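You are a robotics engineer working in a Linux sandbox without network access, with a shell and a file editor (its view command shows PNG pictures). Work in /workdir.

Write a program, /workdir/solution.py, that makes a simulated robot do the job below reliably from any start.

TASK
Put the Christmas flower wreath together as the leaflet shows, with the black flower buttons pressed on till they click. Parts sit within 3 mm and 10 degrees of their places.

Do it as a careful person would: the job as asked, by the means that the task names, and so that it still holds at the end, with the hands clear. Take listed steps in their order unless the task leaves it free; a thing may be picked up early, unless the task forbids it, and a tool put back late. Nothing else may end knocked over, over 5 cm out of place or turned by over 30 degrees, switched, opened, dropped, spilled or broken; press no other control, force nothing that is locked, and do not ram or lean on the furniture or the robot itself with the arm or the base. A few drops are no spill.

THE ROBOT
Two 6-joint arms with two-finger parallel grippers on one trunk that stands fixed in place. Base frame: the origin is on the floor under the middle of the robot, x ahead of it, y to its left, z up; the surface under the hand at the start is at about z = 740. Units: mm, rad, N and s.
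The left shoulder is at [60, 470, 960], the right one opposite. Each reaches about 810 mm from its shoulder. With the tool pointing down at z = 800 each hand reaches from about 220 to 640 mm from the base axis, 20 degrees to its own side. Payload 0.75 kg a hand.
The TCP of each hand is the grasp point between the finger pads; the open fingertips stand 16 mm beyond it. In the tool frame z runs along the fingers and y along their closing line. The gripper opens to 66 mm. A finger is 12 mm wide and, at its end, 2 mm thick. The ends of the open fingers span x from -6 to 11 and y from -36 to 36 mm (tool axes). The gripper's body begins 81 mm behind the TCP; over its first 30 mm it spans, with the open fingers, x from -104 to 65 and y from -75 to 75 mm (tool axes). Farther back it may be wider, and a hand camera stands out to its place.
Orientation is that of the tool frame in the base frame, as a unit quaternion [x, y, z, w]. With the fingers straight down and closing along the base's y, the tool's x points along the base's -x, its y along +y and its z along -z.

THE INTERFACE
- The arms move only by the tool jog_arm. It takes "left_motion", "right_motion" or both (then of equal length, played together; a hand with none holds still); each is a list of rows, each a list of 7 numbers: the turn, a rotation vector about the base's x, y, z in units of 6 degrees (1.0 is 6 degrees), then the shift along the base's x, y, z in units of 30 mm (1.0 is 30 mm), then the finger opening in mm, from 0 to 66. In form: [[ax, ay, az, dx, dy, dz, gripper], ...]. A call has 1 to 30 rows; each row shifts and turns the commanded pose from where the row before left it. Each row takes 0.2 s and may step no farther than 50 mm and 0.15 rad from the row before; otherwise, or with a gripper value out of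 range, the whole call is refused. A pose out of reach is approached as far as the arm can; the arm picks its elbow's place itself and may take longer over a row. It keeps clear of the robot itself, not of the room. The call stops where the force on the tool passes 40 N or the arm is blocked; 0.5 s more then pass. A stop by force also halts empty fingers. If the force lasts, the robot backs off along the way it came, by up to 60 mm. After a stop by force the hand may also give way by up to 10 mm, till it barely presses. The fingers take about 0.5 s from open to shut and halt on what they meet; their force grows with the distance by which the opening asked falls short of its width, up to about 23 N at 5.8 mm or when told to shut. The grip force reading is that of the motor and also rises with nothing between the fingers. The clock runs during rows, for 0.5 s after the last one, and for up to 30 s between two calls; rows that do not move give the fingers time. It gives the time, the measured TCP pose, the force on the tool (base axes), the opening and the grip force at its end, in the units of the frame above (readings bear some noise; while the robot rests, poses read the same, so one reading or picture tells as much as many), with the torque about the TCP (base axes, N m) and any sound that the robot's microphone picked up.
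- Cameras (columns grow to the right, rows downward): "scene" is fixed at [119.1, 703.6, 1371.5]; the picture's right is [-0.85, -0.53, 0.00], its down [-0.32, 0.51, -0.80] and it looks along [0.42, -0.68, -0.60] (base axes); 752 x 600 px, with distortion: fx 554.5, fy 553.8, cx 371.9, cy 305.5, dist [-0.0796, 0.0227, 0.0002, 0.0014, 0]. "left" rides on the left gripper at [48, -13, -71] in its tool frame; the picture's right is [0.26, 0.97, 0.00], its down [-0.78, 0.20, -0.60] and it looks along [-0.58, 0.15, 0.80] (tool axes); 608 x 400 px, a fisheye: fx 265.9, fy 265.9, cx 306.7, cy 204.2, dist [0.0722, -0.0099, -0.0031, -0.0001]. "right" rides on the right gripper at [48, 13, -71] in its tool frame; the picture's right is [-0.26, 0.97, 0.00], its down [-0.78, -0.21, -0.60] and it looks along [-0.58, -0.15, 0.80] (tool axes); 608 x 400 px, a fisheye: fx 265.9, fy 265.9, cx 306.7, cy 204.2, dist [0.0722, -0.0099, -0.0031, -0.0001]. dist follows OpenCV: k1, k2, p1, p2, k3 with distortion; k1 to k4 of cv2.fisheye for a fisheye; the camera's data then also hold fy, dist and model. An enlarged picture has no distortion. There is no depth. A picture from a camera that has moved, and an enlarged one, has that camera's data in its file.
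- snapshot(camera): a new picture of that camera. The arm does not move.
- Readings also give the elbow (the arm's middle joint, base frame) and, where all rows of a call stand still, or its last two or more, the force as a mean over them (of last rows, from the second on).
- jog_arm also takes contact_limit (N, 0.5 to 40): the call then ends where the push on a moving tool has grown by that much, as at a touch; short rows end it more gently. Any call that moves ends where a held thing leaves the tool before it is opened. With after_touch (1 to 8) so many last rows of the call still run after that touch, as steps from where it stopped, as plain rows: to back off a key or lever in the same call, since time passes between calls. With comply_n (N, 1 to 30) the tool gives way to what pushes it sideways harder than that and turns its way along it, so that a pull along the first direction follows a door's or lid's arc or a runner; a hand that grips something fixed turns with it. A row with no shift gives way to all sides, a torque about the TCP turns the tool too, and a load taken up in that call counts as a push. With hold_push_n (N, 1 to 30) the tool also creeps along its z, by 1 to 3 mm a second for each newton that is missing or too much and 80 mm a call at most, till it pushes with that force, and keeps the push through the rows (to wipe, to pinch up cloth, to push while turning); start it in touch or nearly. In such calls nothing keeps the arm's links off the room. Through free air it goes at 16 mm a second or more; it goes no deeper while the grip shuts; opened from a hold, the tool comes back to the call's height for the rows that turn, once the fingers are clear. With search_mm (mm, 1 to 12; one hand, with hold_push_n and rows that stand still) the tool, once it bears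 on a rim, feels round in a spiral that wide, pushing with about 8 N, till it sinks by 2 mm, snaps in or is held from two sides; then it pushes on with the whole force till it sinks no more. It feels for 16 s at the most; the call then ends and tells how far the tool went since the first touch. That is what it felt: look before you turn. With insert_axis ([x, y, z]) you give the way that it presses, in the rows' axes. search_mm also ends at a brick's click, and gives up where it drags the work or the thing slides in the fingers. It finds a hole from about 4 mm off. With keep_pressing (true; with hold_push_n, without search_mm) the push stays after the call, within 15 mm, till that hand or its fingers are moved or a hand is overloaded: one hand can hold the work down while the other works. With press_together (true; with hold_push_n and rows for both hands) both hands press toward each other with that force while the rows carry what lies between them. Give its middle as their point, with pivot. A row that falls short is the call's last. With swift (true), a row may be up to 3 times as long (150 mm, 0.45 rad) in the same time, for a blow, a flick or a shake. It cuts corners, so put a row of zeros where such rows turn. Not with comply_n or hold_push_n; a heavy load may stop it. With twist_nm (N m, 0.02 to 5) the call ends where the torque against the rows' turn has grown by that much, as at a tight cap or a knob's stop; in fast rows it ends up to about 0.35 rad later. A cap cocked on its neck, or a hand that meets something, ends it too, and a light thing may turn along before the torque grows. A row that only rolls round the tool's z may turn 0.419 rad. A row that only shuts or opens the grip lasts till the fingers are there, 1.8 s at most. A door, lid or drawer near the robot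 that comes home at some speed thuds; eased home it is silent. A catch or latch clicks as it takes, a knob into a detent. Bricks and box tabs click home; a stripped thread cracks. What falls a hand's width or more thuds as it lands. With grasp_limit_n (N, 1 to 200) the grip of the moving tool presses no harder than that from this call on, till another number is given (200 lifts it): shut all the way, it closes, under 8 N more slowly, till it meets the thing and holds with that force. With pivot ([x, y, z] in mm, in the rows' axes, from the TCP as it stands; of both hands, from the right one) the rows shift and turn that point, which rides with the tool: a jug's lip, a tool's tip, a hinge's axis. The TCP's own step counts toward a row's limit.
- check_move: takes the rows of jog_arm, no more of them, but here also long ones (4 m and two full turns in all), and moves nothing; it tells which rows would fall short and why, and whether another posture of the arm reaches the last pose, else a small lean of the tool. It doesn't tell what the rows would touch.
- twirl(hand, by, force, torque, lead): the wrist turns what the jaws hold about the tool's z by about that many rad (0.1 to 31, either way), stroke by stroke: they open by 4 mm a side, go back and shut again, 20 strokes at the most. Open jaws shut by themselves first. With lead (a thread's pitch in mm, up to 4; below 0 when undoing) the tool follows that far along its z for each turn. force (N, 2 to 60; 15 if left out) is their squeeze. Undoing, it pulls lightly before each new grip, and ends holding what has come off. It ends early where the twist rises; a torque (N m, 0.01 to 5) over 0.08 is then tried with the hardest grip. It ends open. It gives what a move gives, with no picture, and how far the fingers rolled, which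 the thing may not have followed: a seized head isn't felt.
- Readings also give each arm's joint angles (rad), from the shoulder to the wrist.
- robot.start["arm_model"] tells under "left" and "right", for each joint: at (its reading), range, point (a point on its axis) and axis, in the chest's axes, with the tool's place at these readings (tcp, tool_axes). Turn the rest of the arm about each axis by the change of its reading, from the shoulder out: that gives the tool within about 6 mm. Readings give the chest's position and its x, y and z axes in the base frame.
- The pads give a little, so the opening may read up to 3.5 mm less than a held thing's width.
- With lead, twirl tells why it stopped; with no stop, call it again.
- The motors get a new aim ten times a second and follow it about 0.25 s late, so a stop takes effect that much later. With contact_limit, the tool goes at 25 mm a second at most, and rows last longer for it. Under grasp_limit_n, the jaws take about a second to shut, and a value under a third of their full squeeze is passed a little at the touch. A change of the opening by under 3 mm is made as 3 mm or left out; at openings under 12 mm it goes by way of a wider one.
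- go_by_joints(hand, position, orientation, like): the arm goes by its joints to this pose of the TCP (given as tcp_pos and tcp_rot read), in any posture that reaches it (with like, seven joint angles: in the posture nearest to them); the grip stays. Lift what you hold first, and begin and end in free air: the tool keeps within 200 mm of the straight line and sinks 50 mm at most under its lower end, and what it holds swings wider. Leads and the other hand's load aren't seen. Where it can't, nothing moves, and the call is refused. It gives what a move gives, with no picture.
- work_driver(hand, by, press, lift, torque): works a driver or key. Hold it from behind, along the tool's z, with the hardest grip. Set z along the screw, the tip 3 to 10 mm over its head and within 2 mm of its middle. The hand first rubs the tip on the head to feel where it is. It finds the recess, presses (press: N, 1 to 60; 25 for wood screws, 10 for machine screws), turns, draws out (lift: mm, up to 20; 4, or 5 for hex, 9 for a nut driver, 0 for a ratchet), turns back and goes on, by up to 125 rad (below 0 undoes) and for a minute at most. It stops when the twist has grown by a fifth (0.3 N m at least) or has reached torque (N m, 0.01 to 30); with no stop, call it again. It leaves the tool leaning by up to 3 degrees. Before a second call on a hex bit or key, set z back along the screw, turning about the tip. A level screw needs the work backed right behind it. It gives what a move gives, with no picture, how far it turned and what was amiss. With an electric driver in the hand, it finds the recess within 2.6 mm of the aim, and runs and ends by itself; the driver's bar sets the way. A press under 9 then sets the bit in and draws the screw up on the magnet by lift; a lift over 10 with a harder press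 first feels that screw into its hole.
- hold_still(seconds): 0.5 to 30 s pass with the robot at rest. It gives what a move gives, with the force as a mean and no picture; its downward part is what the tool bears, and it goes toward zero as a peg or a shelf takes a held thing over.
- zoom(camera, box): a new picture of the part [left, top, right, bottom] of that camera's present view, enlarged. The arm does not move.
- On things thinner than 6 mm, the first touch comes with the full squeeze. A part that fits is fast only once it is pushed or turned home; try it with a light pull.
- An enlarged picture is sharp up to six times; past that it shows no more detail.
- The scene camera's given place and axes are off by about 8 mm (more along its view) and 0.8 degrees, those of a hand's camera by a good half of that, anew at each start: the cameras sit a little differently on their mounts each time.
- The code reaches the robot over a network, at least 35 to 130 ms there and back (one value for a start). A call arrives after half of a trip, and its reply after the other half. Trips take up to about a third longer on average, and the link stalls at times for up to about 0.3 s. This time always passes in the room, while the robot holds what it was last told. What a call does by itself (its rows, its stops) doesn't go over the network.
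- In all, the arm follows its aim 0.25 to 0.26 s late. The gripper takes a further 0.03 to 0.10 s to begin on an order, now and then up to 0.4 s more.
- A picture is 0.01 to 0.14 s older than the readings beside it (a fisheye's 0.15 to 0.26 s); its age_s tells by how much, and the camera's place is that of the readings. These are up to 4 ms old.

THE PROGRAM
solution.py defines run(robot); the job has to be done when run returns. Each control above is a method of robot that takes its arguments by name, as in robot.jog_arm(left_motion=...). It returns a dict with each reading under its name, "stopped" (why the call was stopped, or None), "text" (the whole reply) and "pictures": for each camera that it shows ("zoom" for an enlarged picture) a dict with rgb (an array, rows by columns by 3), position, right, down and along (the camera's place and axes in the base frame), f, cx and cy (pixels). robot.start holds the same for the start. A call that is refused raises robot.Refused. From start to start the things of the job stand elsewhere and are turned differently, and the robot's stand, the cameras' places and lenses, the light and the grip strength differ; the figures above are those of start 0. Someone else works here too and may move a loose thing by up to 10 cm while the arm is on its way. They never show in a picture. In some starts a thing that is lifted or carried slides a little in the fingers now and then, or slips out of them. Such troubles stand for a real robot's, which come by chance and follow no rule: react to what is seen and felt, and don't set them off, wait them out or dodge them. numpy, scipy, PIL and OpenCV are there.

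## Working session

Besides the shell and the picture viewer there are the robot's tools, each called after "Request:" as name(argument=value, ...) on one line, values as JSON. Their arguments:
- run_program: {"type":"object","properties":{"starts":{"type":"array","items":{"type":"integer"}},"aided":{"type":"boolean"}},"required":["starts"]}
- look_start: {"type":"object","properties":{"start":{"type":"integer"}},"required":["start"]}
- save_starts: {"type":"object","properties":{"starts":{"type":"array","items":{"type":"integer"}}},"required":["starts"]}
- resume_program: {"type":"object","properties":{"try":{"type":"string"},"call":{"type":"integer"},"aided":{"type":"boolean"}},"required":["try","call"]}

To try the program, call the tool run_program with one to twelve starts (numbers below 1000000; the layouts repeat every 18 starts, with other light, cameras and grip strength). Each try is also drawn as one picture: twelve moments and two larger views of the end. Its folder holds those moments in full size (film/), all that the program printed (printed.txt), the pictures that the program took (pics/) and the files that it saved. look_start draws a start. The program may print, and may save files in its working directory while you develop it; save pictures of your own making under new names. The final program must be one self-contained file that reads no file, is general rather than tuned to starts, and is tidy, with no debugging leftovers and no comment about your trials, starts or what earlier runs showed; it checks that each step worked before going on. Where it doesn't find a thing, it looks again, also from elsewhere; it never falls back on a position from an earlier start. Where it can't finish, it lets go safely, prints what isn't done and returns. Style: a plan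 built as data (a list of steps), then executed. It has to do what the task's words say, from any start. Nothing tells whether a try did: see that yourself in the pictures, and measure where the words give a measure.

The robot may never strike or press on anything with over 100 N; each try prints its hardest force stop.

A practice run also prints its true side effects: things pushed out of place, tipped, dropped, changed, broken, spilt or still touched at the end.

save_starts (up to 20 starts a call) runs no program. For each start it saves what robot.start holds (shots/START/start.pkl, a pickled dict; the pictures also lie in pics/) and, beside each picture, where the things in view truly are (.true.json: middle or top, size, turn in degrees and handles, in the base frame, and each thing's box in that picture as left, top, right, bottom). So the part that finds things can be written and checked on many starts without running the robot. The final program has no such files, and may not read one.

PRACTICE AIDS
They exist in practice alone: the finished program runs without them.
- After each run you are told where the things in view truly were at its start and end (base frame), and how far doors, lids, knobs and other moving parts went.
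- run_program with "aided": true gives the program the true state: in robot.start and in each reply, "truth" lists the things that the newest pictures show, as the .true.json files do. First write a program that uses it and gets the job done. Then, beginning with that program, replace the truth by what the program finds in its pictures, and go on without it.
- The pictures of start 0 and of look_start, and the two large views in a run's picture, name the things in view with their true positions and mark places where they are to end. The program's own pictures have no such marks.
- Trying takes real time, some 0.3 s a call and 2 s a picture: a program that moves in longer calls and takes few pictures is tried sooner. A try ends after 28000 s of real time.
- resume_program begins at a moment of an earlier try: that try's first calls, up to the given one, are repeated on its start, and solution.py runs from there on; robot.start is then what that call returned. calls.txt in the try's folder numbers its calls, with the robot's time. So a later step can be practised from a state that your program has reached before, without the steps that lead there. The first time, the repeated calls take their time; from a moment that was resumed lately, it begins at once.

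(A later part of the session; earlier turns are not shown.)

```bash
cd /workdir; cat src/30_vision.py src/40_find.py
```

```text
# ---------------------------------------------------------------- pictures and fitting

def sample(image, uv):
    return cv2.remap(image, np.ascontiguousarray(uv, np.float32), None, cv2.INTER_LINEAR,
                     borderMode=cv2.BORDER_REPLICATE)


class View:
    """A picture with its camera's pose T and a mask of the pixels that show the room."""

    def __init__(self, picture, T):
        self.rgb = np.asarray(picture["rgb"])
        self.f, self.centre = picture["f"], np.array([picture["cx"], picture["cy"]])
        self.fisheye = np.array(picture["dist"]) if picture.get("model") == "fisheye" else None
        self.T = T
        self.mask = np.ones(self.rgb.shape[:2], np.uint8)
        if self.fisheye is not None:
            rows, columns = np.indices(self.mask.shape)
            self.mask[np.hypot(columns - self.centre[0], rows - self.centre[1]) > 300] = 0
        self.slopes = {}

    def project(self, points):
        c = (points - self.T[:3, 3]) @ self.T[:3, :3]
        if self.fisheye is None:
            return self.centre + self.f * c[..., :2] / np.maximum(c[..., 2:], 0.5)
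        r = np.hypot(c[..., 0], c[..., 1]) + 1e-9
        angle = np.arctan2(r, c[..., 2])
        bent = angle * np.polyval(np.r_[self.fisheye[::-1], 1], np.minimum(angle, 1.4) ** 2)
        return self.centre + c[..., :2] * (self.f * bent / r)[..., None]

    def shows(self, uv):
        height, width = self.mask.shape
        u, v = np.round(uv[..., 0]).astype(int), np.round(uv[..., 1]).astype(int)
        inside = (u > 2) & (u < width - 3) & (v > 2) & (v < height - 3)
        return inside & (self.mask[v * inside, u * inside] > 0)

    def without(self, bodies, T):
        """The same view with convex bodies at the pose T masked out."""
        view = copy.copy(self)
        view.mask = self.mask.copy()
        for body in bodies:
            hull = cv2.convexHull(np.int32(self.project(apply(T, body))))
            cv2.fillConvexPoly(view.mask, hull, 0)
            cv2.polylines(view.mask, [hull], True, 0, 7)
        return view

    def gradient(self, blur):
        if blur not in self.slopes:
            image = cv2.GaussianBlur(np.float32(self.rgb), (0, 0), blur)
            self.slopes[blur] = [cv2.Sobel(image, -1, dx, 1 - dx, scale=blur * 0.31) for dx in (1, 0)]
        return self.slopes[blur]

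    def from_above(self, points):
        """Colours and visibility of a grid of points."""
        uv = self.project(points)
        return np.float32(sample(self.rgb, uv)), self.shows(uv)

    def colour(self, points):
        colours, seen = self.from_above(points[None])
        return np.median(colours[seen], 0) if seen.sum() > 2 else np.full(3, np.nan)


def grid(centre, half, z, step):
    ticks = np.arange(-half, half + step / 2, step)
    x, y = np.meshgrid(centre[0] + ticks, centre[1] + ticks)
    return np.dstack([x, y, np.full_like(x, z)])


def match(view, model, T, slack):
    """Seeks each model edge along its normal, about slack mm to either side.

    Gives for each point: where it is, the offset found and its change with the point's place
    (both in units of the slack), the confidence in that edge, and the model's weight.
    """
    rows = model(apply(inv(T), view.T[:3, 3]))
    rows = rows[(rows[:, 12] > 0) & view.shows(view.project(apply(T, rows[:, :3])))]
    if len(rows) < 3:
        return np.zeros((0, 9))
    points, shade = apply(T, rows[:, :3]), rows[:, 9:12]
    uv = view.project(points)
    change = np.stack([(view.project(points + 0.05 * e) - uv) / 0.05 for e in np.eye(3)], 2)
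    tangent, outward = (np.einsum("nij,nj->ni", change, rows[:, k:k + 3] @ T[:3, :3].T) for k in (3, 6))
    tangent /= norm(tangent, axis=1)[:, None] + 1e-9
    normal = tangent[:, ::-1] * [1, -1]
    normal *= np.sign((outward * normal).sum(1))[:, None]

    width = max(slack * view.f / np.median(norm(points - view.T[:3, 3], axis=1)), 1.0)
    blur = 0.8 if width < 2.5 and view.f < 500 else 1.5 if width < 8 else 3.0
    reach = np.ceil(4.4 * width / blur) + 1
    steps = np.arange(-reach, reach + 1) * blur / 2
    probes = uv[:, None] + normal[:, None] * steps[:, None]
    gx, gy = (sample(g, probes) for g in view.gradient(blur))

    def contrast(direction):
        g = gx * direction[:, None, :1] + gy * direction[:, None, 1:]
        return np.where(shade.any(1)[:, None], -(g * shade[:, None]).sum(2), norm(g, axis=2))

    across = contrast(normal)
    strength = np.maximum(across - 1.2 * abs(contrast(tangent)), 0)[:, 1:-1]
    strength *= (across[:, 1:-1] >= across[:, :-2]) & (across[:, 1:-1] > across[:, 2:])
    strength *= view.shows(probes[:, 1:-1])
    best = (strength / (strength + 15) * np.exp(-0.3 * (steps[1:-1] / width) ** 2)).argmax(1)
    each = np.arange(len(rows))
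    a, b, c = (across[each, best + k] for k in range(3))
    found = steps[best + 1] + blur / 2 * np.clip((a - c) / 2 / np.minimum(a - 2 * b + c, -1e-6), -0.5, 0.5)
    confidence = strength[each, best] ** 2 / (strength[each, best] ** 2 + 8 ** 2)
    return np.c_[points, found / width, np.einsum("ni,nij->nj", normal, change) / width,
                 confidence, rows[:, 12]]


@dataclass
class Fit:
    T: np.ndarray
    quality: float = 0.0    # share of the visible model edges that were found
    support: float = 0.0    # their number
    doubt: tuple = (np.inf,) * 6


def best(fits):
    return max(fits, key=lambda found: found.quality)


FINE, SHARP = (1.2, 0.7, 0.4, 0.3, 0.3), (0.2, 0.15, 0.15)      # slacks in mm, round by round


def fit(model, guess, view, slacks, prior):
    """Fits a model's pose; prior holds how far each shift and turn may be off the guess."""
    T, stiffness = guess, np.diag(1 / np.square(prior, dtype=float))
    for slack in slacks:
        m = match(view, model, T, slack)
        if not len(m):
            return Fit(T)
        J = np.c_[m[:, 4:7], np.cross(m[:, :3] - T[:3, 3], m[:, 4:7])]
        error, trust = m[:, 3], m[:, 7] * m[:, 8]
        pull, step = stiffness @ offset(T, guess), np.zeros(6)
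        for scale in (1.5, 1, 0.7, 0.5, 0.5):
            weight = trust / (1 + ((error - J @ step) / scale) ** 2) ** 2
            information = J.T @ (J * weight[:, None]) + stiffness
            step = np.linalg.solve(information, J.T @ (weight * error) - pull)
        T = moved(T, step)
    support = trust[abs(error - J @ step) < 1].sum()
    return Fit(T, support / m[:, 8].sum(), support, np.sqrt(np.diag(np.linalg.inv(information))))


# ---------------------------------------------------------------- finding things

def outline_cue(view, model, points, yaws, blur):
    """For each point of a level grid: how well a flat model fits there, and at which yaw."""
    image, seen = view.from_above(points)
    step = points[0, 1, 0] - points[0, 0, 0]
    image = cv2.GaussianBlur(image, (0, 0), 0.8)
    slope = (cv2.Sobel(image, -1, 1, 0) + 1j * cv2.Sobel(image, -1, 0, 1)) / 8
    field = (slope ** 2).sum(2) / ((abs(slope) ** 2).sum(2) + 5 ** 2) * ndimage.binary_erosion(seen, iterations=2)
    field = [cv2.GaussianBlur(np.float32(part), (0, 0), blur) for part in (field.real, field.imag)]
    rows = model(UP * 350)
    rows = rows[rows[:, 12] > 0]
    half = int(norm(rows[:, :2], axis=1).max() / step) + 2
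    scores = []
    for yaw in yaws:
        place = (rows[:, 0] + 1j * rows[:, 1]) * np.exp(1j * yaw) / step + half * (1 + 1j)
        template = np.zeros((2 * half + 1,) * 2, complex)
        np.add.at(template, (np.round(place.imag).astype(int), np.round(place.real).astype(int)),
                  ((rows[:, 6] + 1j * rows[:, 7]) * np.exp(1j * yaw)) ** 2 / len(rows))
        scores.append(sum(cv2.filter2D(f, -1, np.float32(t), borderType=cv2.BORDER_CONSTANT)
                          for f, t in zip(field, (template.real, template.imag))))
    return np.max(scores, 0), np.asarray(yaws)[np.argmax(scores, 0)]


def flat_cue(kind, view, points, face=1):
    yaws = np.arange(0, 2 * pi / kind.symmetry - 0.01, radians(7.5))
    return outline_cue(view, lambda eye: kind.edges(face * eye), points + UP * (kind.height - 2), yaws, 0.8)


def dark_cue(kind, view, points):
    """Dark spots of a button's size on a light ground."""
    image, seen = view.from_above(points + UP * 7)
    light, step = image.max(2) * seen + 200.0 * ~seen, points[0, 1, 0] - points[0, 0, 0]
    spot = cv2.GaussianBlur(light, (0, 0), 3.5 / step)
    size = int(15 / step) * 2 + 1
    ground = cv2.morphologyEx(spot, cv2.MORPH_CLOSE, cv2.getStructuringElement(cv2.MORPH_ELLIPSE, (size, size)))
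    return (1 - spot / (ground + 10)) * 0.6 - 0.1, np.zeros_like(light)


def redness(colour):
    return (colour[..., 0] - colour[..., 1]) / (colour[..., 0] + colour[..., 1] + 10)


def red_cue(kind, view, points):
    """Places where an upright post would be red from foot to top."""
    layers = [view.from_above(points + UP * z) for z in np.linspace(12, CANDLE_TOP, 6)]
    red = np.mean([np.clip(redness(image) * 10 - 1.7, 0, 1) * seen for image, seen in layers], 0)
    score = cv2.GaussianBlur(red, (0, 0), 6 / (points[0, 1, 0] - points[0, 0, 0]))
    return score - 0.2, np.zeros_like(score)


def peaks(score, spacing, least, count):
    top = np.argwhere((score == ndimage.maximum_filter(score, int(spacing))) & (score > least))
    return sorted(map(tuple, top), key=lambda at: -score[at])[:count]


def petal_colour(view, T):
    spots = repeated(5, [(21.5, 2, 0, 0), (19, 5, 0, 0), (18.5, 3, 0, 0)])
    red, green, blue = view.colour(apply(T, np.c_[spots[:, :2], np.full(len(spots), 8)]))
    if green > red and blue > red:
        return "teal"
    warmth = (green - blue) / (red - blue + 1e-6)
    note('colour',red,green,blue,warmth)  #DEV
    return "pink" if warmth < 0.1 else "orange" if warmth < 0.54 else "yellow"


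@dataclass(frozen=True, eq=False)
class Kind:
    name: str
    edges: Callable
    cue: Callable
    least: float            # quality of fit that tells it from other things
    symmetry: int           # 0: round
    discs: tuple            # its shape from above: x and radius of each disc
    height: float
    rests: tuple            # heights of its underside where it may lie, the usual one first
    grips: tuple            # upright poses of the hand on it
    width: float            # between the fingers
    slants: tuple = (0,)    # degrees by which the hand may lean back to reach it
    bore: float = 0         # radius of a hole that the camera can look through
    hover: float = 40       # how far above it the fingertips wait for a close look
    aside: float = 0        # how far beside the first hand a second one can hold it
    tips: tuple = ()        # pitches of the hand, in degrees, to take it lying and to leave it standing

    @property
    def radius(self):
        return max(x + r for x, r in self.discs)

    def posts(self, T):
        levels = [self.height] if T[2, 2] > 0.95 else np.linspace(0, self.height, 8)
        return [(*p[:2], r + 0.5, p[2] + r * norm(T[:2, 2]))
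                for x, r in self.discs for p in apply(T, [(x, 0, z) for z in levels])]

    def middle(self, T):
        return apply(T, UP * self.height / 2)

    def bodies(self):
        if self.bore:
            hoop = lathe([(self.bore, 0), (self.bore, self.height), (self.radius, 2), (self.radius, 7)])
            return [np.roll(hoop.reshape(4, -1, 3), k, 1)[:, :4].reshape(-1, 3) for k in range(0, 48, 3)]
        return [lathe([(r, 0), (r, self.height)]) + (x, 0, 0) for x, r in self.discs]

    def tilted(self, T, turn):
        """A pose turned about the part's middle."""
        return pose(*self.middle(T)) @ frame(rot(turn) @ T[:3, :3], 0) @ pose(z=-self.height / 2)

    def turned_over(self, T):
        return T @ frame(np.diag([1, -1, -1]), UP * self.height)

    def settled(self, T, within=0.1):
        """A pose set right where the part nearly stands, lies or stands on its head."""
        tilt = norm(lean(T)) + 1e-9
        error = wrap(tilt, pi / 2)
        return self.tilted(T, -lean(T) * error / tilt) if abs(error) < within else T

    def turns(self):
        count = self.symmetry or 24
        return [pose(yaw=2 * pi * k / count) for k in range(count)]


LEAF = Kind("leaf pair", leaf_edges, flat_cue, 0.38, 2, ((-24, 14.5), (0, 11), (24, 14.5)), 8, (STAND, TABLE + 2),
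            (pose(z=2),), 21, aside=20)
FLOWER = Kind("flower", flower_edges, flat_cue, 0.38, 5, ((0, 25),), 8, (STAND, TABLE + 2),
              (pose(1.85, 0, 2, pi / 2), pose(1.85, 0, 2, -pi / 2)), 46.3, (0, 10))
BUTTON = Kind("button", button_edges, dark_cue, 0.4, 0, ((0, 8.5),), 15, (BOARD - 2,),
              (pose(z=4.2),), 16, tips=((-33, 30), (30, -35), (-22, 33), (22, -40)))
COLLAR = Kind("collar", collar_edges, flat_cue, 0.35, 6, ((0, 29.5),), 10, (STAND, TABLE + 2),
              (pose(z=2),), 49, (0, 15), bore=15)
CANDLE = Kind("candle", candle_edges, red_cue, 0.36, 0, ((0, 10.5),), 93, (BOARD,),
              (pose(z=48),), 21, (22, 32), hover=22, tips=((-42, 48), (33, -57)))


@dataclass(eq=False)
class Part:
    kind: Kind
    T: np.ndarray
    colour: str = None
    side: str = None        # the arm whose camera gave its pose

    @property
    def face_down(self):
        return self.kind.symmetry > 0 and self.T[2, 2] < 0


def is_black(view, T):
    """Tells a button from a cup's hollow, a shadow or a print: it is grey, on a lighter ground."""
    body = view.colour(apply(T, lathe([(5, 7)])))
    ground = view.colour(apply(T, lathe([(15, 7)])))
    return np.ptp(body) < 10 + 0.15 * body.max() and body.max() < 0.5 * ground.max()


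def is_bare(view, kind, T):
    """Whether a part shows the colour of bare wood within its edges."""
    rows = kind.edges(apply(inv(T), view.T[:3, 3]))
    red, green, blue = view.colour(apply(T, rows[:, :3] - 2 * rows[:, 6:9]))
    return red > green > blue


def find_parts(view, kind, centre, half, z, count, askew=False):
    """The parts of a kind that a view shows around a place; askew: also flat ones that lie tilted."""
    step = max(0.8, 1.1 * norm(np.r_[centre[:2], z] - view.T[:3, 3]) / 266)
    points = grid(centre, half + kind.radius, z, step)
    cues, tilt = [kind.cue(kind, view, points)], 0.02
    if askew and kind.symmetry:
        cues, tilt = cues + [flat_cue(kind, view, points, -1)], 0.15
    model, slack, least = (button_outline, 1.3, 0.62) if kind is BUTTON else (kind.edges, 0.5, kind.least)
    slacks, prior = (3 * step, 2 * step, step, step, slack), (8, 8, 8, tilt, tilt, 0.2)
    parts = []
    for guess in (pose(*points[at], yaws[at]) for score, yaws in cues for at in peaks(score, 20 / step, 0.13, count)):
        found = fit(model, guess, view, slacks, prior)
        if kind.symmetry and found.quality < 0.65:
            back = fit(model, kind.turned_over(guess), view, slacks, prior)
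            if back.quality > max(0.5, 1.25 * found.quality) and is_bare(view, kind, back.T):
                found = back
        if found.quality > least and found.support > 25 and (kind is not BUTTON or is_black(view, found.T)):
            coloured = kind is FLOWER and found.T[2, 2] > 0
            parts.append(Part(kind, found.T, petal_colour(view, found.T) if coloured else None))
            note('found',kind.name,parts[-1].colour,ps(found.T),found.quality)  #DEV
    return parts


def fallen_candles(view, centre, half):
    """The candles that a view shows lying around a place."""
    points = grid(centre, half + 50, BOARD + CANDLE_RADIUS, 1.5)
    image, seen = view.from_above(points)
    labels, count = ndimage.label(ndimage.binary_opening(seen & (redness(image) > 0.22), iterations=3))
    parts = []
    for patch in (points[labels == k + 1] for k in range(count)):
        if not 350 < len(patch) < 1300:
            continue
        axis = np.linalg.svd(patch - patch.mean(0), full_matrices=False)[2][0]
        guesses = [pose(*patch.mean(0), np.arctan2(axis[1], axis[0]) + turn, pi / 2) @ pose(z=-37) for turn in (0, pi)]
        found = best(refit(CANDLE, T, view, 10, True, 0.15) for T in guesses)
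        note('fallen',len(patch),ps(found.T),found.quality)  #DEV
        if found.quality > 0.5 and found.support > 40:
            parts.append(Part(CANDLE, found.T))
    return parts


def refit(kind, guess, view, doubt, whole=False, tilt=0.03):
    """Fits a part near a guess whose place is known to about doubt mm."""
    model = whole_candle_edges if whole and kind is CANDLE else kind.edges
    slacks = tuple(s for s in (4, 2.5, 1.5) if s < doubt) + FINE + (SHARP if view.fisheye is None else ())
    return fit(model, guess, view, slacks, (doubt,) * 3 + (tilt, tilt, 0.12))


def refit_or(kind, guess, others, view, doubt, whole=False):
    """Fits a part near a guess or, where that fits poorly, near the best of some others."""
    found = refit(kind, guess, view, doubt, whole)
    if found.quality > 0.6:
        return found
    other = best(refit(kind, T, view, 5, whole, 0.1) for T in others)
    note('slid?',found.quality,other.quality)  #DEV
    return other if other.quality > found.quality + 0.08 else found


def button_pose(view, middle):
    """Fits a button in an enlarged view, whether it stands, lies or stands on its head."""
    sight = (middle - view.T[:3, 3]) / (middle[2] - view.T[2, 3])
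    places = [middle + sight * (z - middle[2]) for z in TABLE + np.arange(2, 27, 6)]
    ways = [(0, 0), (0, pi)] + [(yaw, pi / 2) for yaw in np.arange(12) * pi / 6]
    prior = 3, 3, 4, 0.025, 0.025, 0.3
    rough = [fit(button_edges, pose(*place, *way) @ pose(z=-7.5), view, slacks, prior)
             for place in places for way in ways for slacks in ((1.6, 1, 0.6, 0.4), (3, 2, 1.2, 0.7, 0.4))]
    fits = [fit(button_edges, f.T, view, (0.6, 0.4, 0.3) + SHARP, prior)
            for f in sorted(rough, key=lambda f: -f.quality)[:12]]
    note('ways',np.array([[f.quality,f.T[2,2]] for f in fits]).T.ravel())  #DEV
    return best(fits)


class Wreath:
    """The ring's pose, with x towards the bow, and the steps whose parts sit on it."""

    def __init__(self):
        self.T, self.done = None, []

    def posts(self, T=np.eye(4)):
        posts = [(*apply(T, np.r_[xy, 0])[:2], radius, T[2, 3] + top)
                 for places, radius, top in ((CUPS, 14, CUP_HEIGHT), (PEGS, 4, PEG_HEIGHT)) for xy in places]
        return posts + [post for step in self.done for post in step.kind.posts(T @ step.seat)]

    def bodies(self):
        return [lathe([(RING_OUTER + 1, -14), (RING_OUTER + 1, 0)]), BOW] + [
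            lathe([(r, 0), (r, top)]) + (x, y, 0) for x, y, r, top in self.posts()]

    def marks(self, eye):
        """The edges that tell how the ring is turned."""
        rows = [behind(np.vstack([cup_edges(eye)] + [peg_edges(peg, eye) for peg in PEGS]), eye, self.posts()[8:])]
        candles = [post for post in self.posts() if post[3] > 50]
        for seat in (step.seat[:3, 3] for step in self.done if step.kind is BUTTON):
            rows.append(behind(button_outline(eye - seat)[::2] + np.r_[seat, np.zeros(10)], eye, candles))
        return np.vstack(rows)

    def edges(self, eye):
        return np.r_[behind(band_edges(eye), eye, self.posts()), self.marks(eye)]

    def agreement(self, view, T, slack):
        m = match(view, self.marks, T, slack)
        return (m[:, 7] * m[:, 8] * np.exp(-m[:, 3] ** 2)).sum(), m[:, 8].sum()

    def turned_to_fit(self, view, T, degrees):
        turn = max(radians(degrees), key=lambda a: self.agreement(view, T @ pose(yaw=a), 1.2)[0])
        return fit(self.edges, T @ pose(yaw=turn), view, FINE, (3, 3, 3, 0.02, 0.02, 0.03))

    def is_sound(self, view, found, support=50, excused=0):
        """Whether a fit rests on enough edges, and on enough of the marks but for some excused."""
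        agreed, expected = self.agreement(view, found.T, 0.5)
        note('ring',ps(found.T),'q',found.quality,round(found.support),'marks',round(agreed),round(expected),found.doubt*np.array([1,1,1,97,97,97]))  #DEV
        return found.quality > 0.45 and found.support > support and agreed > 0.25 * expected - excused

    def track(self, view, doubt):
        """Fits the ring near its last pose, known to about doubt mm; None where it is not there."""
        if doubt < 2:
            found = fit(self.edges, self.T, view, FINE, (doubt, doubt, doubt, 0.01, 0.01, doubt / 100))
            return found if self.is_sound(view, found, 28, 8) else self.track(view, 6)
        band = fit(band_edges, self.T, view, (8, 5, 3, 2, 1.2, 0.8), (doubt,) * 3 + (0.03, 0.03, 1e-3))
        found = self.turned_to_fit(view, band.T, np.arange(-12, 12.1, 0.75))
        return found if self.is_sound(view, found, excused=-3) else None

    def search(self, view, centre, half):
        """Seeks the ring around a place; its turn is found only to within quarter turns."""
        points = grid(centre, half + RING_OUTER, RING_TOP, 3.0)
        score, _ = outline_cue(view, band_edges, points, [0.0], 1.5)
        bands = [fit(band_edges, pose(*points[at]), view, (10, 7, 5, 3, 2, 1.2, 0.8),
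                     (20, 20, 15, 0.08, 0.08, 1e-3)) for at in peaks(score, 12, 0.02, 3)]
        if not bands:
            return None
        near = 0 if self.T is None else np.degrees(heading(self.T))
        found = self.turned_to_fit(view, max(bands, key=lambda f: f.support).T, near + np.arange(-45, 45))
        return found if self.is_sound(view, found) else None


def bow_turn(view, T):
    """The turn that takes the x axis of a ring's pose to its bow; None where that is not seen."""
    spots = np.array([(r, y, -4.0) for r in (130, 135, 140) for y in (-22, -15, 15, 22)])
    red = np.nan_to_num([redness(view.colour(apply(T @ pose(yaw=k * pi / 2), spots))) for k in range(4)])
    return pose(yaw=red.argmax() * pi / 2) if (red > 0.22).sum() == 1 else None


class Leaflet:
    """The leaflet on its stand: in the way of the hands, and full of pictures of the parts."""

    HALF, HEIGHT, LEAN = 222, 311, radians(30)
    RINGS = [(160, 199), (53, 193), (-53, 193), (-160, 193), (160, 58), (53, 53), (-53, 70), (-160, 71)]

    def __init__(self, views):
        ellipse = unit(np.arange(8) * pi / 4) * (38, 29)
        pattern = np.r_[ellipse, 0.35 * ellipse[::2], 1.75 * ellipse[1::2]]
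        spots = (np.array(self.RINGS)[:, None] + pattern).reshape(-1, 2)
        self.spots = apply(pose(z=TABLE, pitch=self.LEAN), np.c_[np.zeros(len(spots)), spots])
        self.paper = np.tile(np.repeat([-1.0, 1.0], 8), len(self.RINGS))
        best = np.array([720, 0, 0.0])
        for steps, counts in (((12, 12, 0.08), (17, 27, 3)), ((3, 3, 0.02), (4, 4, 4))):
            ticks = np.meshgrid(*[np.arange(-n, n + 1) * step for step, n in zip(steps, counts)])
            guesses = best + np.stack(ticks, -1).reshape(-1, 3)
            scores = self.likeness(views, guesses)
            best, self.score = guesses[scores.argmax()], scores.max()
        self.T = pose(best[0], best[1], TABLE, best[2])
        note('leaflet',best,self.score)  #DEV

    def likeness(self, views, guesses):
        """For rows of x, y and yaw: how much lighter the paper shows than the printed rings."""
        xy = (self.spots[:, :2] @ (1, 1j)) * np.exp(1j * guesses[:, 2:]) + (guesses[:, :2] @ (1, 1j))[:, None]
        points = np.dstack([xy.real, xy.imag, np.broadcast_to(self.spots[:, 2], xy.shape)])
        total, count = 0, 0
        for view in views:
            image, seen = view.from_above(points)
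            light = np.log(image[..., 2] + 25).reshape(len(guesses), -1, 16)
            seen = seen.reshape(light.shape)
            mean = (light * seen).sum(2, keepdims=True) / (seen.sum(2, keepdims=True) + 1e-9)
            total += (np.tanh(8 * (light - mean)) * seen).reshape(len(guesses), -1) @ self.paper
            count += seen.sum((1, 2))
        return total / (count + 60)

    def bodies(self):
        top = self.HEIGHT * unit(pi / 2 - self.LEAN)
        return [np.array([(k * top[0], y, k * top[1]) for k in np.linspace(0, 1, 8)
                          for y in np.linspace(-self.HALF - 8, self.HALF + 8, 8)])]

    def posts(self):
        return [(*apply(self.T, (x + 18, y, 0))[:2], 20, TABLE + (x + 10) / np.tan(self.LEAN))
                for x in range(0, 160, 20) for y in np.linspace(14 - self.HALF, self.HALF - 14, 18)]


def clutter(view, points, sharp=False):
    """Which points of a level grid a view shows, and at which of them it shows an edge.

    With sharp, soft edges like that of the hand's own shadow do not count.
    """
    def slope(image):
        return norm(np.hypot(cv2.Sobel(image, -1, 1, 0), cv2.Sobel(image, -1, 0, 1)), axis=2) / 8

    image, seen = view.from_above(points)
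    image = np.log(cv2.GaussianBlur(image, (0, 0), 0.7) + 25)
    ray = points - view.T[:3, 3]
    seen = ndimage.binary_erosion(seen, iterations=2) & (norm(ray[..., :2], axis=2) < -1.4 * ray[..., 2])
    edge = seen & (slope(image) > 0.055)
    if sharp:
        edge &= slope(image - cv2.GaussianBlur(image, (0, 0), 2.5)) > 0.032
    return seen, edge
```

```bash
cd /workdir; cat src/50_arm.py src/60_slide.py; cat dev/tail.py dev/stage.sh dev/mp.py
```

```text
# ---------------------------------------------------------------- the arms

TIPS = frame(np.diag([-1.0, 1.0, -1.0]), (4.5, 0, 16))      # the hand's frame in the tool's
WRIST = np.array([4.5, 0, 216.0])                           # the wrist's middle in the hand's frame
FINE_REACH, FULL_REACH, ARM_LENGTH = 576.0, 588.0, 606.0    # from the shoulder to the wrist
FARTHEST = 720.0                                            # from the shoulder to a part, with a leaning hand
ROLL_LIMIT = radians(157)
OPEN, SHUT = 66.0, 0.0
RUN_UP = np.array([0, 0, 28, 0.03, 0.010, 0])               # outward, sideways, up, and the turns about these
MOST_MISS = np.array([6, 6, 6, 0.04, 0.04, 0.04])


class Level:
    """Learns, over the postures of an arm, how far the hand's read tilt and height are off."""

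    def __init__(self):
        self.postures, self.errors, self.noise = np.zeros((0, 12)), np.zeros((0, 3)), np.zeros(0)
        self.weights = self.errors

    @staticmethod
    def posture(T):
        return np.r_[T[:3, 3] / 250, T[:3, :2].ravel() / 3, T[:3, 2] / 0.7]

    def likeness(self, postures):
        distance = ((postures[:, None] - self.postures) ** 2).sum(2)
        return 0.06 ** 2 + 0.015 ** 2 * np.exp(-distance / 2) + 0.004 ** 2 * np.exp(-distance * 8)

    def learn(self, T, error, noise):
        self.postures = np.r_[self.postures[-199:], [self.posture(T)]]
        self.errors, self.noise = np.r_[self.errors[-199:], [error]], np.r_[self.noise[-199:], noise]
        self.weights = np.linalg.solve(self.likeness(self.postures) + np.diag(self.noise ** 2), self.errors)

    def error(self, T):
        return self.likeness(self.posture(T)[None])[0] @ self.weights


class Arm:
    """One arm with its camera. Poses are those of the hand's frame, with the level set right."""

    JOINTS = [0, 1, 3, 4, 5, 6]

    def __init__(self, robot, side):
        self.robot, self.side = robot, side
        start = robot.start
        model = start["arm_model"][side]
        chest = frame(np.transpose(start["chest axes"]), start["chest position"])
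        axes = np.array(model["axis"])[self.JOINTS] @ chest[:3, :3].T
        self.axes = axes / norm(axes, axis=1)[:, None]
        self.pivots = apply(chest, np.array(model["point"])[self.JOINTS])
        self.zero = np.array(model["at"])[self.JOINTS]
        tool = frame(Rotation.from_matrix(np.transpose(model["tool_axes"])).as_matrix(), model["tcp"])
        self.home = chest @ tool @ TIPS
        self.shoulder = np.r_[self.pivots[0, :2], self.pivots[1, 2]]
        self.rest = pose(300, self.shoulder[1], 985)
        self.level, self.twist, self.sounds = Level(), 0.0, []
        self.take(start)
        self.aim = self.reading
        self.sides, self.miss = np.zeros(6), np.zeros(6)
        self.opening = OPEN
        self.lens = self.mount = None

    def take(self, reply):
        self.reply = reply
        turn = Rotation.from_quat(reply[self.side + "_tcp_rot"]).as_matrix()
        self.reading = frame(turn, reply[self.side + "_tcp_pos"]) @ TIPS
        self.joints = self.solve(self.reading, np.array(reply[self.side + "_joint angles"])[self.JOINTS])
        self.gap = reply[self.side + "_finger_gap"]
        self.sounds += re.findall("snap|click|pop", str(reply.get("heard")))
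        if reply.get("heard"): note('HEARD',reply["heard"])  #DEV

    # Kinematics

    def forward(self, joints):
        """The hand's pose and its change with each joint."""
        T, axes, pivots = np.eye(4), [], []
        for axis, pivot, angle in zip(self.axes, self.pivots, joints - self.zero):
            axes.append(T[:3, :3] @ axis)
            pivots.append(apply(T, pivot))
            R = rot(axis * angle)
            T = T @ frame(R, pivot - R @ pivot)
        T = T @ self.home
        return T, np.c_[np.cross(axes, T[:3, 3] - pivots), axes].T

    def solve(self, goal, joints):
        for _ in range(30):
            T, J = self.forward(joints)
            step = np.linalg.lstsq(J, offset(goal, T), rcond=1e-7)[0]
            joints = joints + step / max(1, abs(step).max() / 0.3)
            if abs(step).max() < 1e-4:
                break
        return joints

    def bearing(self, place):
        return np.arctan2(place[..., 1] - self.shoulder[1], place[..., 0] - self.shoulder[0])

    def roll(self, T):
        return wrap(heading(T) - self.bearing(T[:3, 3]))

    def stretch(self, T):
        return norm(apply(self.as_read(T), WRIST) - self.shoulder)

    def wrist(self, T):
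        """How far the hand is bent down from the line of the forearm, how far in all, and its roll."""
        x, y, z = wrist = apply(T, WRIST) - self.shoulder
        slope = np.arctan2(z, np.hypot(x, y)) - np.arccos(min(norm(wrist) / ARM_LENGTH, 1))
        R = inv(pose(yaw=np.arctan2(y, x), pitch=-slope - pi / 2)) @ T
        bend = np.arccos(np.clip(R[2, 2], -1, 1))
        return bend * np.cos(np.arctan2(R[1, 2], R[0, 2])), bend, np.arctan2(R[2, 1], -R[2, 0])

    def winding(self, T):
        return max(abs(self.wrist(T)[2]), abs(self.roll(T)))

    def reaches(self, T, limit=FULL_REACH):
        down, bend, _ = self.wrist(T)
        return 230 < self.stretch(T) < limit and down > 0.25 and bend < 2.1 and self.winding(T) < ROLL_LIMIT

    def correction(self, reading):
        tilt_x, tilt_y, height = self.level.error(reading)
        tilt = rot(UP * self.bearing(reading[:3, 3])) @ (tilt_x, tilt_y, 0)
        return np.r_[UP * height, rotvec(rot(UP * self.twist) @ rot(tilt))]

    def as_read(self, T):
        return moved(T, -self.correction(moved(T, -self.correction(T))))

    @property
    def pose(self):
        return moved(self.reading, self.correction(self.reading))

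    # Moving

    def sweep(self, start, goal, pace):
        """Poses from start to goal, in steps of pace mm, swinging about the shoulder."""
        def polar(T):
            return np.r_[norm(T[:2, 3] - self.shoulder[:2]), self.bearing(T[:3, 3]), T[2, 3],
                         self.roll(T), lean(T)]
        a, b = polar(start), polar(goal)
        turn = norm(np.r_[b[1] - a[1] + b[3] - a[3], b[4:] - a[4:]])
        count = int(max(norm(goal[:3, 3] - start[:3, 3]) / pace, turn / min(0.12, pace / 100))) + 1
        return [frame(rot(p[4:]) @ rot(UP * (p[1] + p[3])), np.r_[self.shoulder[:2] + p[0] * unit(p[1]), p[2]])
                for p in np.linspace(a, b, count + 1)[1:]]

    def lead(self, joints):
        """How far each joint's aim has to lie beyond the joint, against its sag and friction."""
        sag = np.array([-1, max(-15.5 - 24 * joints[1], -29), -6, 0, 0, 0])
        friction = np.array([2.8, 14.7 + 9.5 * joints[1], 6.5, 2.7, 3.3, 3])
        return (sag + self.sides * friction) / 1000

    def jog(self, aims, rest=0, **options):
        """Sends aims, then rest still rows. Tells whether they all ran."""
        rows = []
        for aim in aims:
            step = offset(aim @ inv(TIPS), self.aim @ inv(TIPS))
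            parts = int(max(norm(step[:3]) / 48, norm(step[3:]) / 0.145)) + 1
            rows += [np.r_[step[3:] / radians(6), step[:3] / 30] / parts] * parts
            self.aim = aim
        rows = [[*map(float, row), float(self.opening)] for row in rows + [np.zeros(6)] * rest]
        for first in range(0, len(rows), 30):
            self.take(self.robot.jog_arm(**{self.side + "_motion": rows[first:first + 30]}, **options))
            if self.reply["stopped"] or any("out of reach" in key for key in self.reply):
                self.lose_aim()
                return False
        return True

    def lose_aim(self):
        self.sides = np.zeros(6)
        self.aim = self.forward(self.joints + self.lead(self.joints))[0]

    def renew_aim(self):
        """In free air: sends the aim as an absolute pose, since rows and stops let it drift."""
        tool = self.aim @ inv(TIPS)
        try:
            self.take(self.robot.go_by_joints(
                hand=self.side, position=tool[:3, 3].tolist(), like=list(self.reply[self.side + "_joint angles"]),
                orientation=Rotation.from_matrix(tool[:3, :3]).as_quat().tolist()))
        except self.robot.Refused:
            return
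        if self.reply["stopped"]:
            self.lose_aim()

    def trace(self, readings):
        """Drives the hand through read poses, one a row, leading each joint the way it turns."""
        aims, last = [], self.joints
        for T in readings:
            joints = self.solve(T, last)
            self.sides = np.where(abs(joints - last) > 3e-4, np.sign(joints - last), self.sides)
            aims.append(self.forward(joints + self.lead(joints))[0])
            last = joints
        return self.jog(aims, rest=1)

    def move(self, *goals, pace=25):
        stops = [self.reading, *map(self.as_read, goals)]
        return self.trace([T for a, b in zip(stops, stops[1:]) for T in self.sweep(a, b, pace)])

    def land(self, goal, tolerance, point=(0, 0, 0)):
        """Comes straight down on a pose until a point of the hand is within the tolerance.

        The joints stick and jump on small corrections, so each try is a new, eased descent in
        which the hand also rights itself and all joints keep sliding. A hand that ends twice at
        the same height, short of its goal, bears on something and is not pressed any deeper.
        """
        at = pose(*point)
        wanted = self.as_read(goal) @ at
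        radial = np.kron(np.eye(2), rot(UP * self.bearing(wanted[:3, 3])))
        sag, short = self.miss[2], np.inf
        for attempt in range(5):
            aim = moved(wanted, -radial @ self.miss)
            descent = [moved(aim, radial @ RUN_UP * k) @ inv(at) for k in (1, 1, 0.72, 0.46, 0.25, 0.1, 0.02, 0)]
            free = self.trace(self.sweep(self.reading, descent[0], 20) + descent[1:])
            error = offset(self.reading @ at, wanted)
            note('land',(radial.T@error)*[1,1,1,1e3,1e3,1e3],self.miss*[1,1,1,1e3,1e3,1e3])  #DEV
            bears, short = error[2] > 1.5 and abs(error[2] - short) < 0.4, error[2]
            self.miss += 0.4 * radial.T @ np.clip(error, -MOST_MISS, MOST_MISS)
            self.miss = np.clip(self.miss, -MOST_MISS, MOST_MISS)
            if bears:
                wanted, self.miss[2] = raised(wanted, short + 0.3), sag
                note('bears',short)  #DEV
            if not free or (attempt and short > (3.8 if bears else 5.5)):
                raise Trouble("the hand was stopped on its way down")
            if norm(error[:2]) < tolerance and abs(short) < 0.5 + tolerance and norm(error[3:]) < 0.025:
                return

    def sink(self, depth, first, step):
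        """Goes on straight down, in steps, until it has gone that deep or the hand stays behind."""
        aim, top = self.aim, self.reading[2, 3]
        for sunk in np.linspace(min(first, depth), depth, max(int((depth - first) / step) + 2, 1)):
            free = self.jog([raised(aim, -z) for z in np.linspace(aim[2, 3] - self.aim[2, 3], sunk, 4)[1:]], rest=1)
            note('sink',sunk,self.reading[2,3]-top+sunk)  #DEV
            if not free or self.reading[2, 3] > top - sunk + 4:
                return

    def push(self, depth):
        """Lowers the aim, which presses on what the hand bears on. Gives the force read upward."""
        self.jog([raised(self.aim, -depth)], rest=1)
        return self.reply[self.side + "_wrist_force"][2]

    def grip(self, opening):
        self.opening = opening
        self.jog([], rest=3)

    # Looking

    def look(self, at=None, radius=None):
        """A new picture: the whole view, or that around a point enlarged."""
        if at is None:
            picture = self.robot.snapshot(camera=self.side)["pictures"][self.side]
        else:
            self.lens.T = self.pose @ self.mount
            half = np.clip(self.lens.f * radius / norm(at - self.lens.T[:3, 3]), 35, 170)
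            size = np.array(self.lens.mask.shape[::-1])
            middle = np.clip(self.lens.project(np.asarray(at)), half, size - half)
            box = np.r_[middle - half, middle + half].tolist()
            picture = self.robot.zoom(camera=self.side, box=box)["pictures"]["zoom"]
        return View(picture, self.pose @ self.mount).without(finger_bodies(self.gap), self.pose)

    def calibrate(self):
        """Finds where the camera sits on the hand, from the open fingers in its picture."""
        self.grip(OPEN)
        picture = self.robot.snapshot(camera=self.side)["pictures"][self.side]
        axes = Rotation.from_matrix(np.c_[picture["right"], picture["down"], picture["along"]])
        self.lens = View(picture, inv(self.reading) @ frame(axes.as_matrix(), picture["position"]))
        found = best(fit(lambda eye: finger_edges(self.gap, eye), pose(x, y), self.lens, (4, 3, 2) + FINE,
                         (8, 8, 8, 0.008, 0.008, 0.008)) for x in (-6, 0, 6) for y in (-4, 4))
        self.mount = inv(found.T) @ self.lens.T
        return found.quality

    def learn_level(self, found, height, view):
        """Learns from a thing that lies level at a known height; gives its pose anew."""
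        before, tilt = self.pose, -lean(found.T)
        level = moved(before, np.r_[0, 0, 0, tilt]) @ inv(before) @ found.T
        error = self.level.error(self.reading) + np.r_[
            (rot(-UP * (self.bearing(before[:3, 3]) + self.twist)) @ tilt)[:2], height - level[2, 3]]
        self.level.learn(self.reading, error, 0.002 + max(found.doubt[3:5]))
        change = self.pose @ inv(before)
        view.T = change @ view.T
        return change @ found.T

    def learn_twist(self, sightings):
        """Learns how far the read heading is off, from (hand, ring) places of a ring at rest."""
        hands, rings = (np.array(sightings) @ (1, 1j)).T
        arms, scatter = rings - hands - np.mean(rings - hands), rings - rings.mean()
        twist = -(scatter * arms.conj()).imag.sum() / ((abs(arms) ** 2).sum() + 50 ** 2)
        note('twist',np.degrees(self.twist),np.degrees(twist),abs(scatter + 1j * twist * arms))  #DEV
        if abs(scatter + 1j * twist * arms).max() < 8:
            self.twist += twist

    def vantage(self, place, distance):
        """A hand pose from which the camera looks at a place as steeply as the arm allows."""
        yaw = self.bearing(place)
        for slant in radians(np.arange(0, 60, 5)):
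            T = pose(yaw=yaw, pitch=radians(17) - slant)
            eye = place + distance * np.r_[-np.sin(slant) * unit(yaw), np.cos(slant)]
            T[:3, 3] = eye - T[:3, :3] @ (-43.5, 0, 87)
            if self.stretch(T) < FINE_REACH:
                return T
        return self.vantage(place - np.r_[40 * unit(yaw), 0], distance)


def hand_points(opening):
    """Points on the fingers, the camera and the underside of the gripper's body."""
    fingers = [finger_point(opening, side, far, outer, height) for side in (1, -1) for far in (0, 1)
               for outer in (0, 1) for height in (0, 6, 14, 25, 40, 55, 70)]
    knuckles = [(-23, side * (opening / 2 + y), 58) for side in (1, -1) for y in (7, 17, 28)]
    camera = [(x, y, 74) for x in (-66, -50, -34) for y in range(-32, 33, 16)]
    body = [(x, y, 95) for x in range(-60, 109, 21) for y in range(-75, 76, 25)]
    return np.vstack([fingers, knuckles, camera, body])


def clearance(points, posts):
    """The least distance from points to upright cylinders (x, y, radius, top)."""
    posts = np.reshape(posts, (-1, 4))
    beside = norm(points[:, None, :2] - posts[:, :2], axis=2) - posts[:, 2]
    return np.maximum(beside, points[:, 2:] - posts[:, 3]).min(initial=100)


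# ---------------------------------------------------------------- planning slides of the ring

BAND_GRIPS = [pose(yaw=radians(at + peg)) @ pose(RING_MIDDLE, 0, -9, side * pi / 2)
              for peg in range(0, 360, 90) for at in (25, 65) for side in (1, -1)]
BOW_CORNERS = np.array([(146, -29), (146, 0), (146, 29), (130, -29), (130, 29)]) @ (1, 1j)


def flat(T):
    return complex(T[0, 3], T[1, 3])


class Floor:
    """A map of the bare table around a place. Places on it are complex numbers."""

    STEP, HALF = 2.0, 360

    def __init__(self, centre):
        self.points = grid(centre, self.HALF, TABLE + 2, self.STEP)
        self.places = self.points[..., :2] @ (1, 1j)
        self.seen, self.edges = np.zeros(self.places.shape, bool), np.zeros(self.places.shape, bool)
        self.distance = None

    def add(self, view):
        seen, edges = clutter(view, self.points)
        self.seen |= seen
        self.edges |= edges

    def trust(self, place, radius):
        self.seen |= abs(self.places - place) < radius

    def blind_spot(self, radius):
        """The middle of the widest unseen patch within a radius; None if there are only thin gaps."""
        width = ndimage.distance_transform_edt(~self.seen) * self.STEP
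        width[abs(self.places - self.places.mean()) > radius] = 0
        return self.points.reshape(-1, 3)[width.argmax(), :2] if width.max() > 12 else None

    def close(self):
        """Ends the survey: what was not seen counts as taken, unless it is a thin gap."""
        labels, _ = ndimage.label(self.edges, np.ones((3, 3)))
        solid = self.edges & (np.bincount(labels.ravel()) > 10)[labels]
        unseen = ndimage.binary_opening(~self.seen, iterations=9, border_value=1)
        self.distance = ndimage.distance_transform_edt(np.pad(~(solid | unseen), 1))[1:-1, 1:-1] * self.STEP

    def room(self, places):
        index = (places - self.places[0, 0]) / self.STEP
        return self.distance[tuple(np.clip(np.round(part).astype(int), 0, len(self.places) - 1)
                                   for part in (index.imag, index.real))]

    def room_for_ring(self, centres, yaws):
        bow = centres[..., None] + np.exp(1j * yaws)[..., None] * BOW_CORNERS
        return np.minimum(self.room(centres) - RING_OUTER, self.room(bow).min(-1))


def plan_slide(floor, wreath, arms, seats, reach):
    """The best next straight slide of the ring to bring seats within reach of the first arm.

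    Gives the arm, its grip on the band and the ring's new pose as seen from the old one,
    or None where no slide helps.
    """
    centre, yaw = flat(wreath.T), heading(wreath.T)
    ticks, turns = np.arange(-27, 28) * 8.0, np.arange(-12, 12) * pi / 12
    x, y, turn = np.meshgrid(ticks, ticks, turns, indexing="ij")
    shift, here = x + 1j * y, (27, 27, 12)
    room = floor.room_for_ring(centre + shift, yaw + turn)
    margin = min(7, room[here] - 1)
    free, toll = room >= margin, 0.5 + 0.06 * np.maximum(16 - room, 0)

    places = (centre + shift)[..., None] + np.exp(1j * (yaw + turn))[..., None] * [flat(s) for s in seats]
    beyond = abs(places - complex(*arms[0].shoulder[:2])) - reach
    count = (beyond < 0).sum(-1)
    worth = 16 * count + np.clip(-beyond, 0, 25).sum(-1) / 10 + 0.15 * np.minimum(room, 25)
    cost = np.where(free & (count > 0), -worth, np.inf)
    for _ in range(70):
        nearby = np.min([np.roll(cost, way, axis) for axis in range(3) for way in (1, -1)], 0)
        cost = np.where(free, np.minimum(cost, nearby + toll), np.inf)

    better = (cost < cost[here]) & (abs(turn) < radians(125))
    if count[here]:
        better &= (cost < -worth[here] - 8) & ((count > count[here]) | (cost < cost[here] - 2.5))
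    effort = cost + 0.02 * abs(shift) + 0.8 * abs(turn) - 2 * (cost == -worth)
    shift, turn, effort = shift[better], turn[better], effort[better]
    along = np.linspace(0, 1, 13)
    centres, yaws = centre + shift[:, None] * along, yaw + turn[:, None] * along
    room = floor.room_for_ring(centres, yaws)
    effort = np.where(room.min(1) >= margin - 1, effort + 0.2 * np.maximum(16 - room[:, -1], 0), np.inf)

    choice, least = None, np.inf
    for arm, grip in ((arm, grip) for arm in arms for grip in BAND_GRIPS):
        if not len(effort) or clearance(apply(grip, hand_points(OPEN)), wreath.posts()) < 1:
            continue
        outward = np.exp(1j * yaws) * flat(grip)
        hand = centres + outward - complex(*arm.shoulder[:2])
        roll = wrap(yaws + heading(grip) - np.angle(hand))
        finger = floor.room(centres + outward * (1 + 37 / RING_MIDDLE))[:, [0, -1]]
        possible = ((abs(hand) < FULL_REACH - 12) & (abs(roll) < ROLL_LIMIT - 0.1)).all(1) & (finger > 4).all(1)
        total = np.where(possible, effort + 4 * (arm is not arms[0]) + abs(hand).max(1) / 60, np.inf)
        k = total.argmin()
        if total[k] < least:
            local = shift[k] * np.exp(-1j * yaw)
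            choice, least = (arm, grip, (local.real, local.imag, turn[k])), total[k]
    note('plan',cost[here],count[here],margin,len(effort),least,choice and choice[0].side,np.array(choice[2] if choice else 0))  #DEV
    return choice



# ================= development only
import pickle, time, traceback
class Recorder:
    def __init__(s, robot):
        s.r=robot; s.start=robot.start; s.Refused=robot.Refused; s.log=[]; s.n=0
        s.first=s.strip(robot.start)
    def strip(s, reply):
        r=dict(reply)
        if r.get('pictures'): r['pictures']={k:{a:b for a,b in p.items() if a!='rgb'} for k,p in r['pictures'].items()}
        return r
    def __getattr__(s, name):
        def call(**k):
            s.n+=1
            try: reply=getattr(s.r,name)(**k)
            except s.Refused as e:
                s.log.append((name,k,str(e))); note('REFUSED',name,e); raise
            s.log.append((name,k,s.strip(reply))); s.t=reply.get('time_s',s.__dict__.get('t',0))
            if reply.get('stopped') or any('out of reach' in a for a in reply): note('STOP',name,reply['stopped'],[a for a in reply if 'reach' in a])
            return reply
        return call
REC=None; NOTES=[]
def note(*a):
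    s=' '.join(np.array2string(x,precision=2,suppress_small=True,max_line_width=200) if isinstance(x,np.ndarray) else '%.2f'%x if isinstance(x,float) else str(x) for x in a)
    s='[%d %.0f] '%(REC.n,REC.__dict__.get('t',0))+s if REC else s
    NOTES.append(s)
    if ECHO: print(s)
ECHO=False
def ps(T): return np.r_[T[:3,3],np.degrees(np.r_[lean(T)[:2],heading(T)])]
_run=run
def run(robot):
    global REC
    REC=Recorder(robot); t0=time.process_time()
    try: _run(REC)
    except Exception:
        note(traceback.format_exc()); print(traceback.format_exc()[-600:])
    finally:
        note('cpu',time.process_time()-t0)
        if not ECHO:
            pickle.dump((REC.first,REC.log),open('log.pkl','wb')); open('notes.txt','w').write('\n'.join(NOTES)+'\n')
def dev_floor(floor,T):
    im=np.dstack([np.where(floor.seen,255,150)]*3).astype(np.uint8); im[floor.distance==0]=(0,0,200); im[floor.edges]=0
    cv2.circle(im,(180,180),61,(0,160,0)); cv2.imwrite(('/workdir/pics/' if ECHO else '')+'floor%03d.png'%REC.n,im[::-1])
#!/bin/bash
# stage.sh a b : build with PLAN[a:b], earlier stages taken as done
cd /workdir
cat > dev/x3.py <<EOF
_done=[s for st in PLAN[:$1] for s in st]; PLAN=PLAN[$1:$2]
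def _init(self): self.T,self.done=None,list(_done)
Wreath.__init__=_init
$3
EOF
dev/build.sh x3
"mp.py batch start:n,n start:n ... -> pics/a.png"
import sys; sys.path.insert(0,'/workdir/dev')
from pp import *
ims=[]
for a in sys.argv[2:]:
    s,ns=a.split(':'); F=files(f'{sys.argv[1]}_start{s}')
    for n in map(int,ns.split(',')):
        n=max(i for i in F if i<=n); im=cv2.resize(cv2.imread(F[n]),(608,400),interpolation=cv2.INTER_AREA); cv2.putText(im,s+' '+str(n),(3,15),0,0.55,(255,0,255),2); ims.append(im)
cv2.imwrite('/workdir/pics/a.png',plt.tile(ims,2))
```

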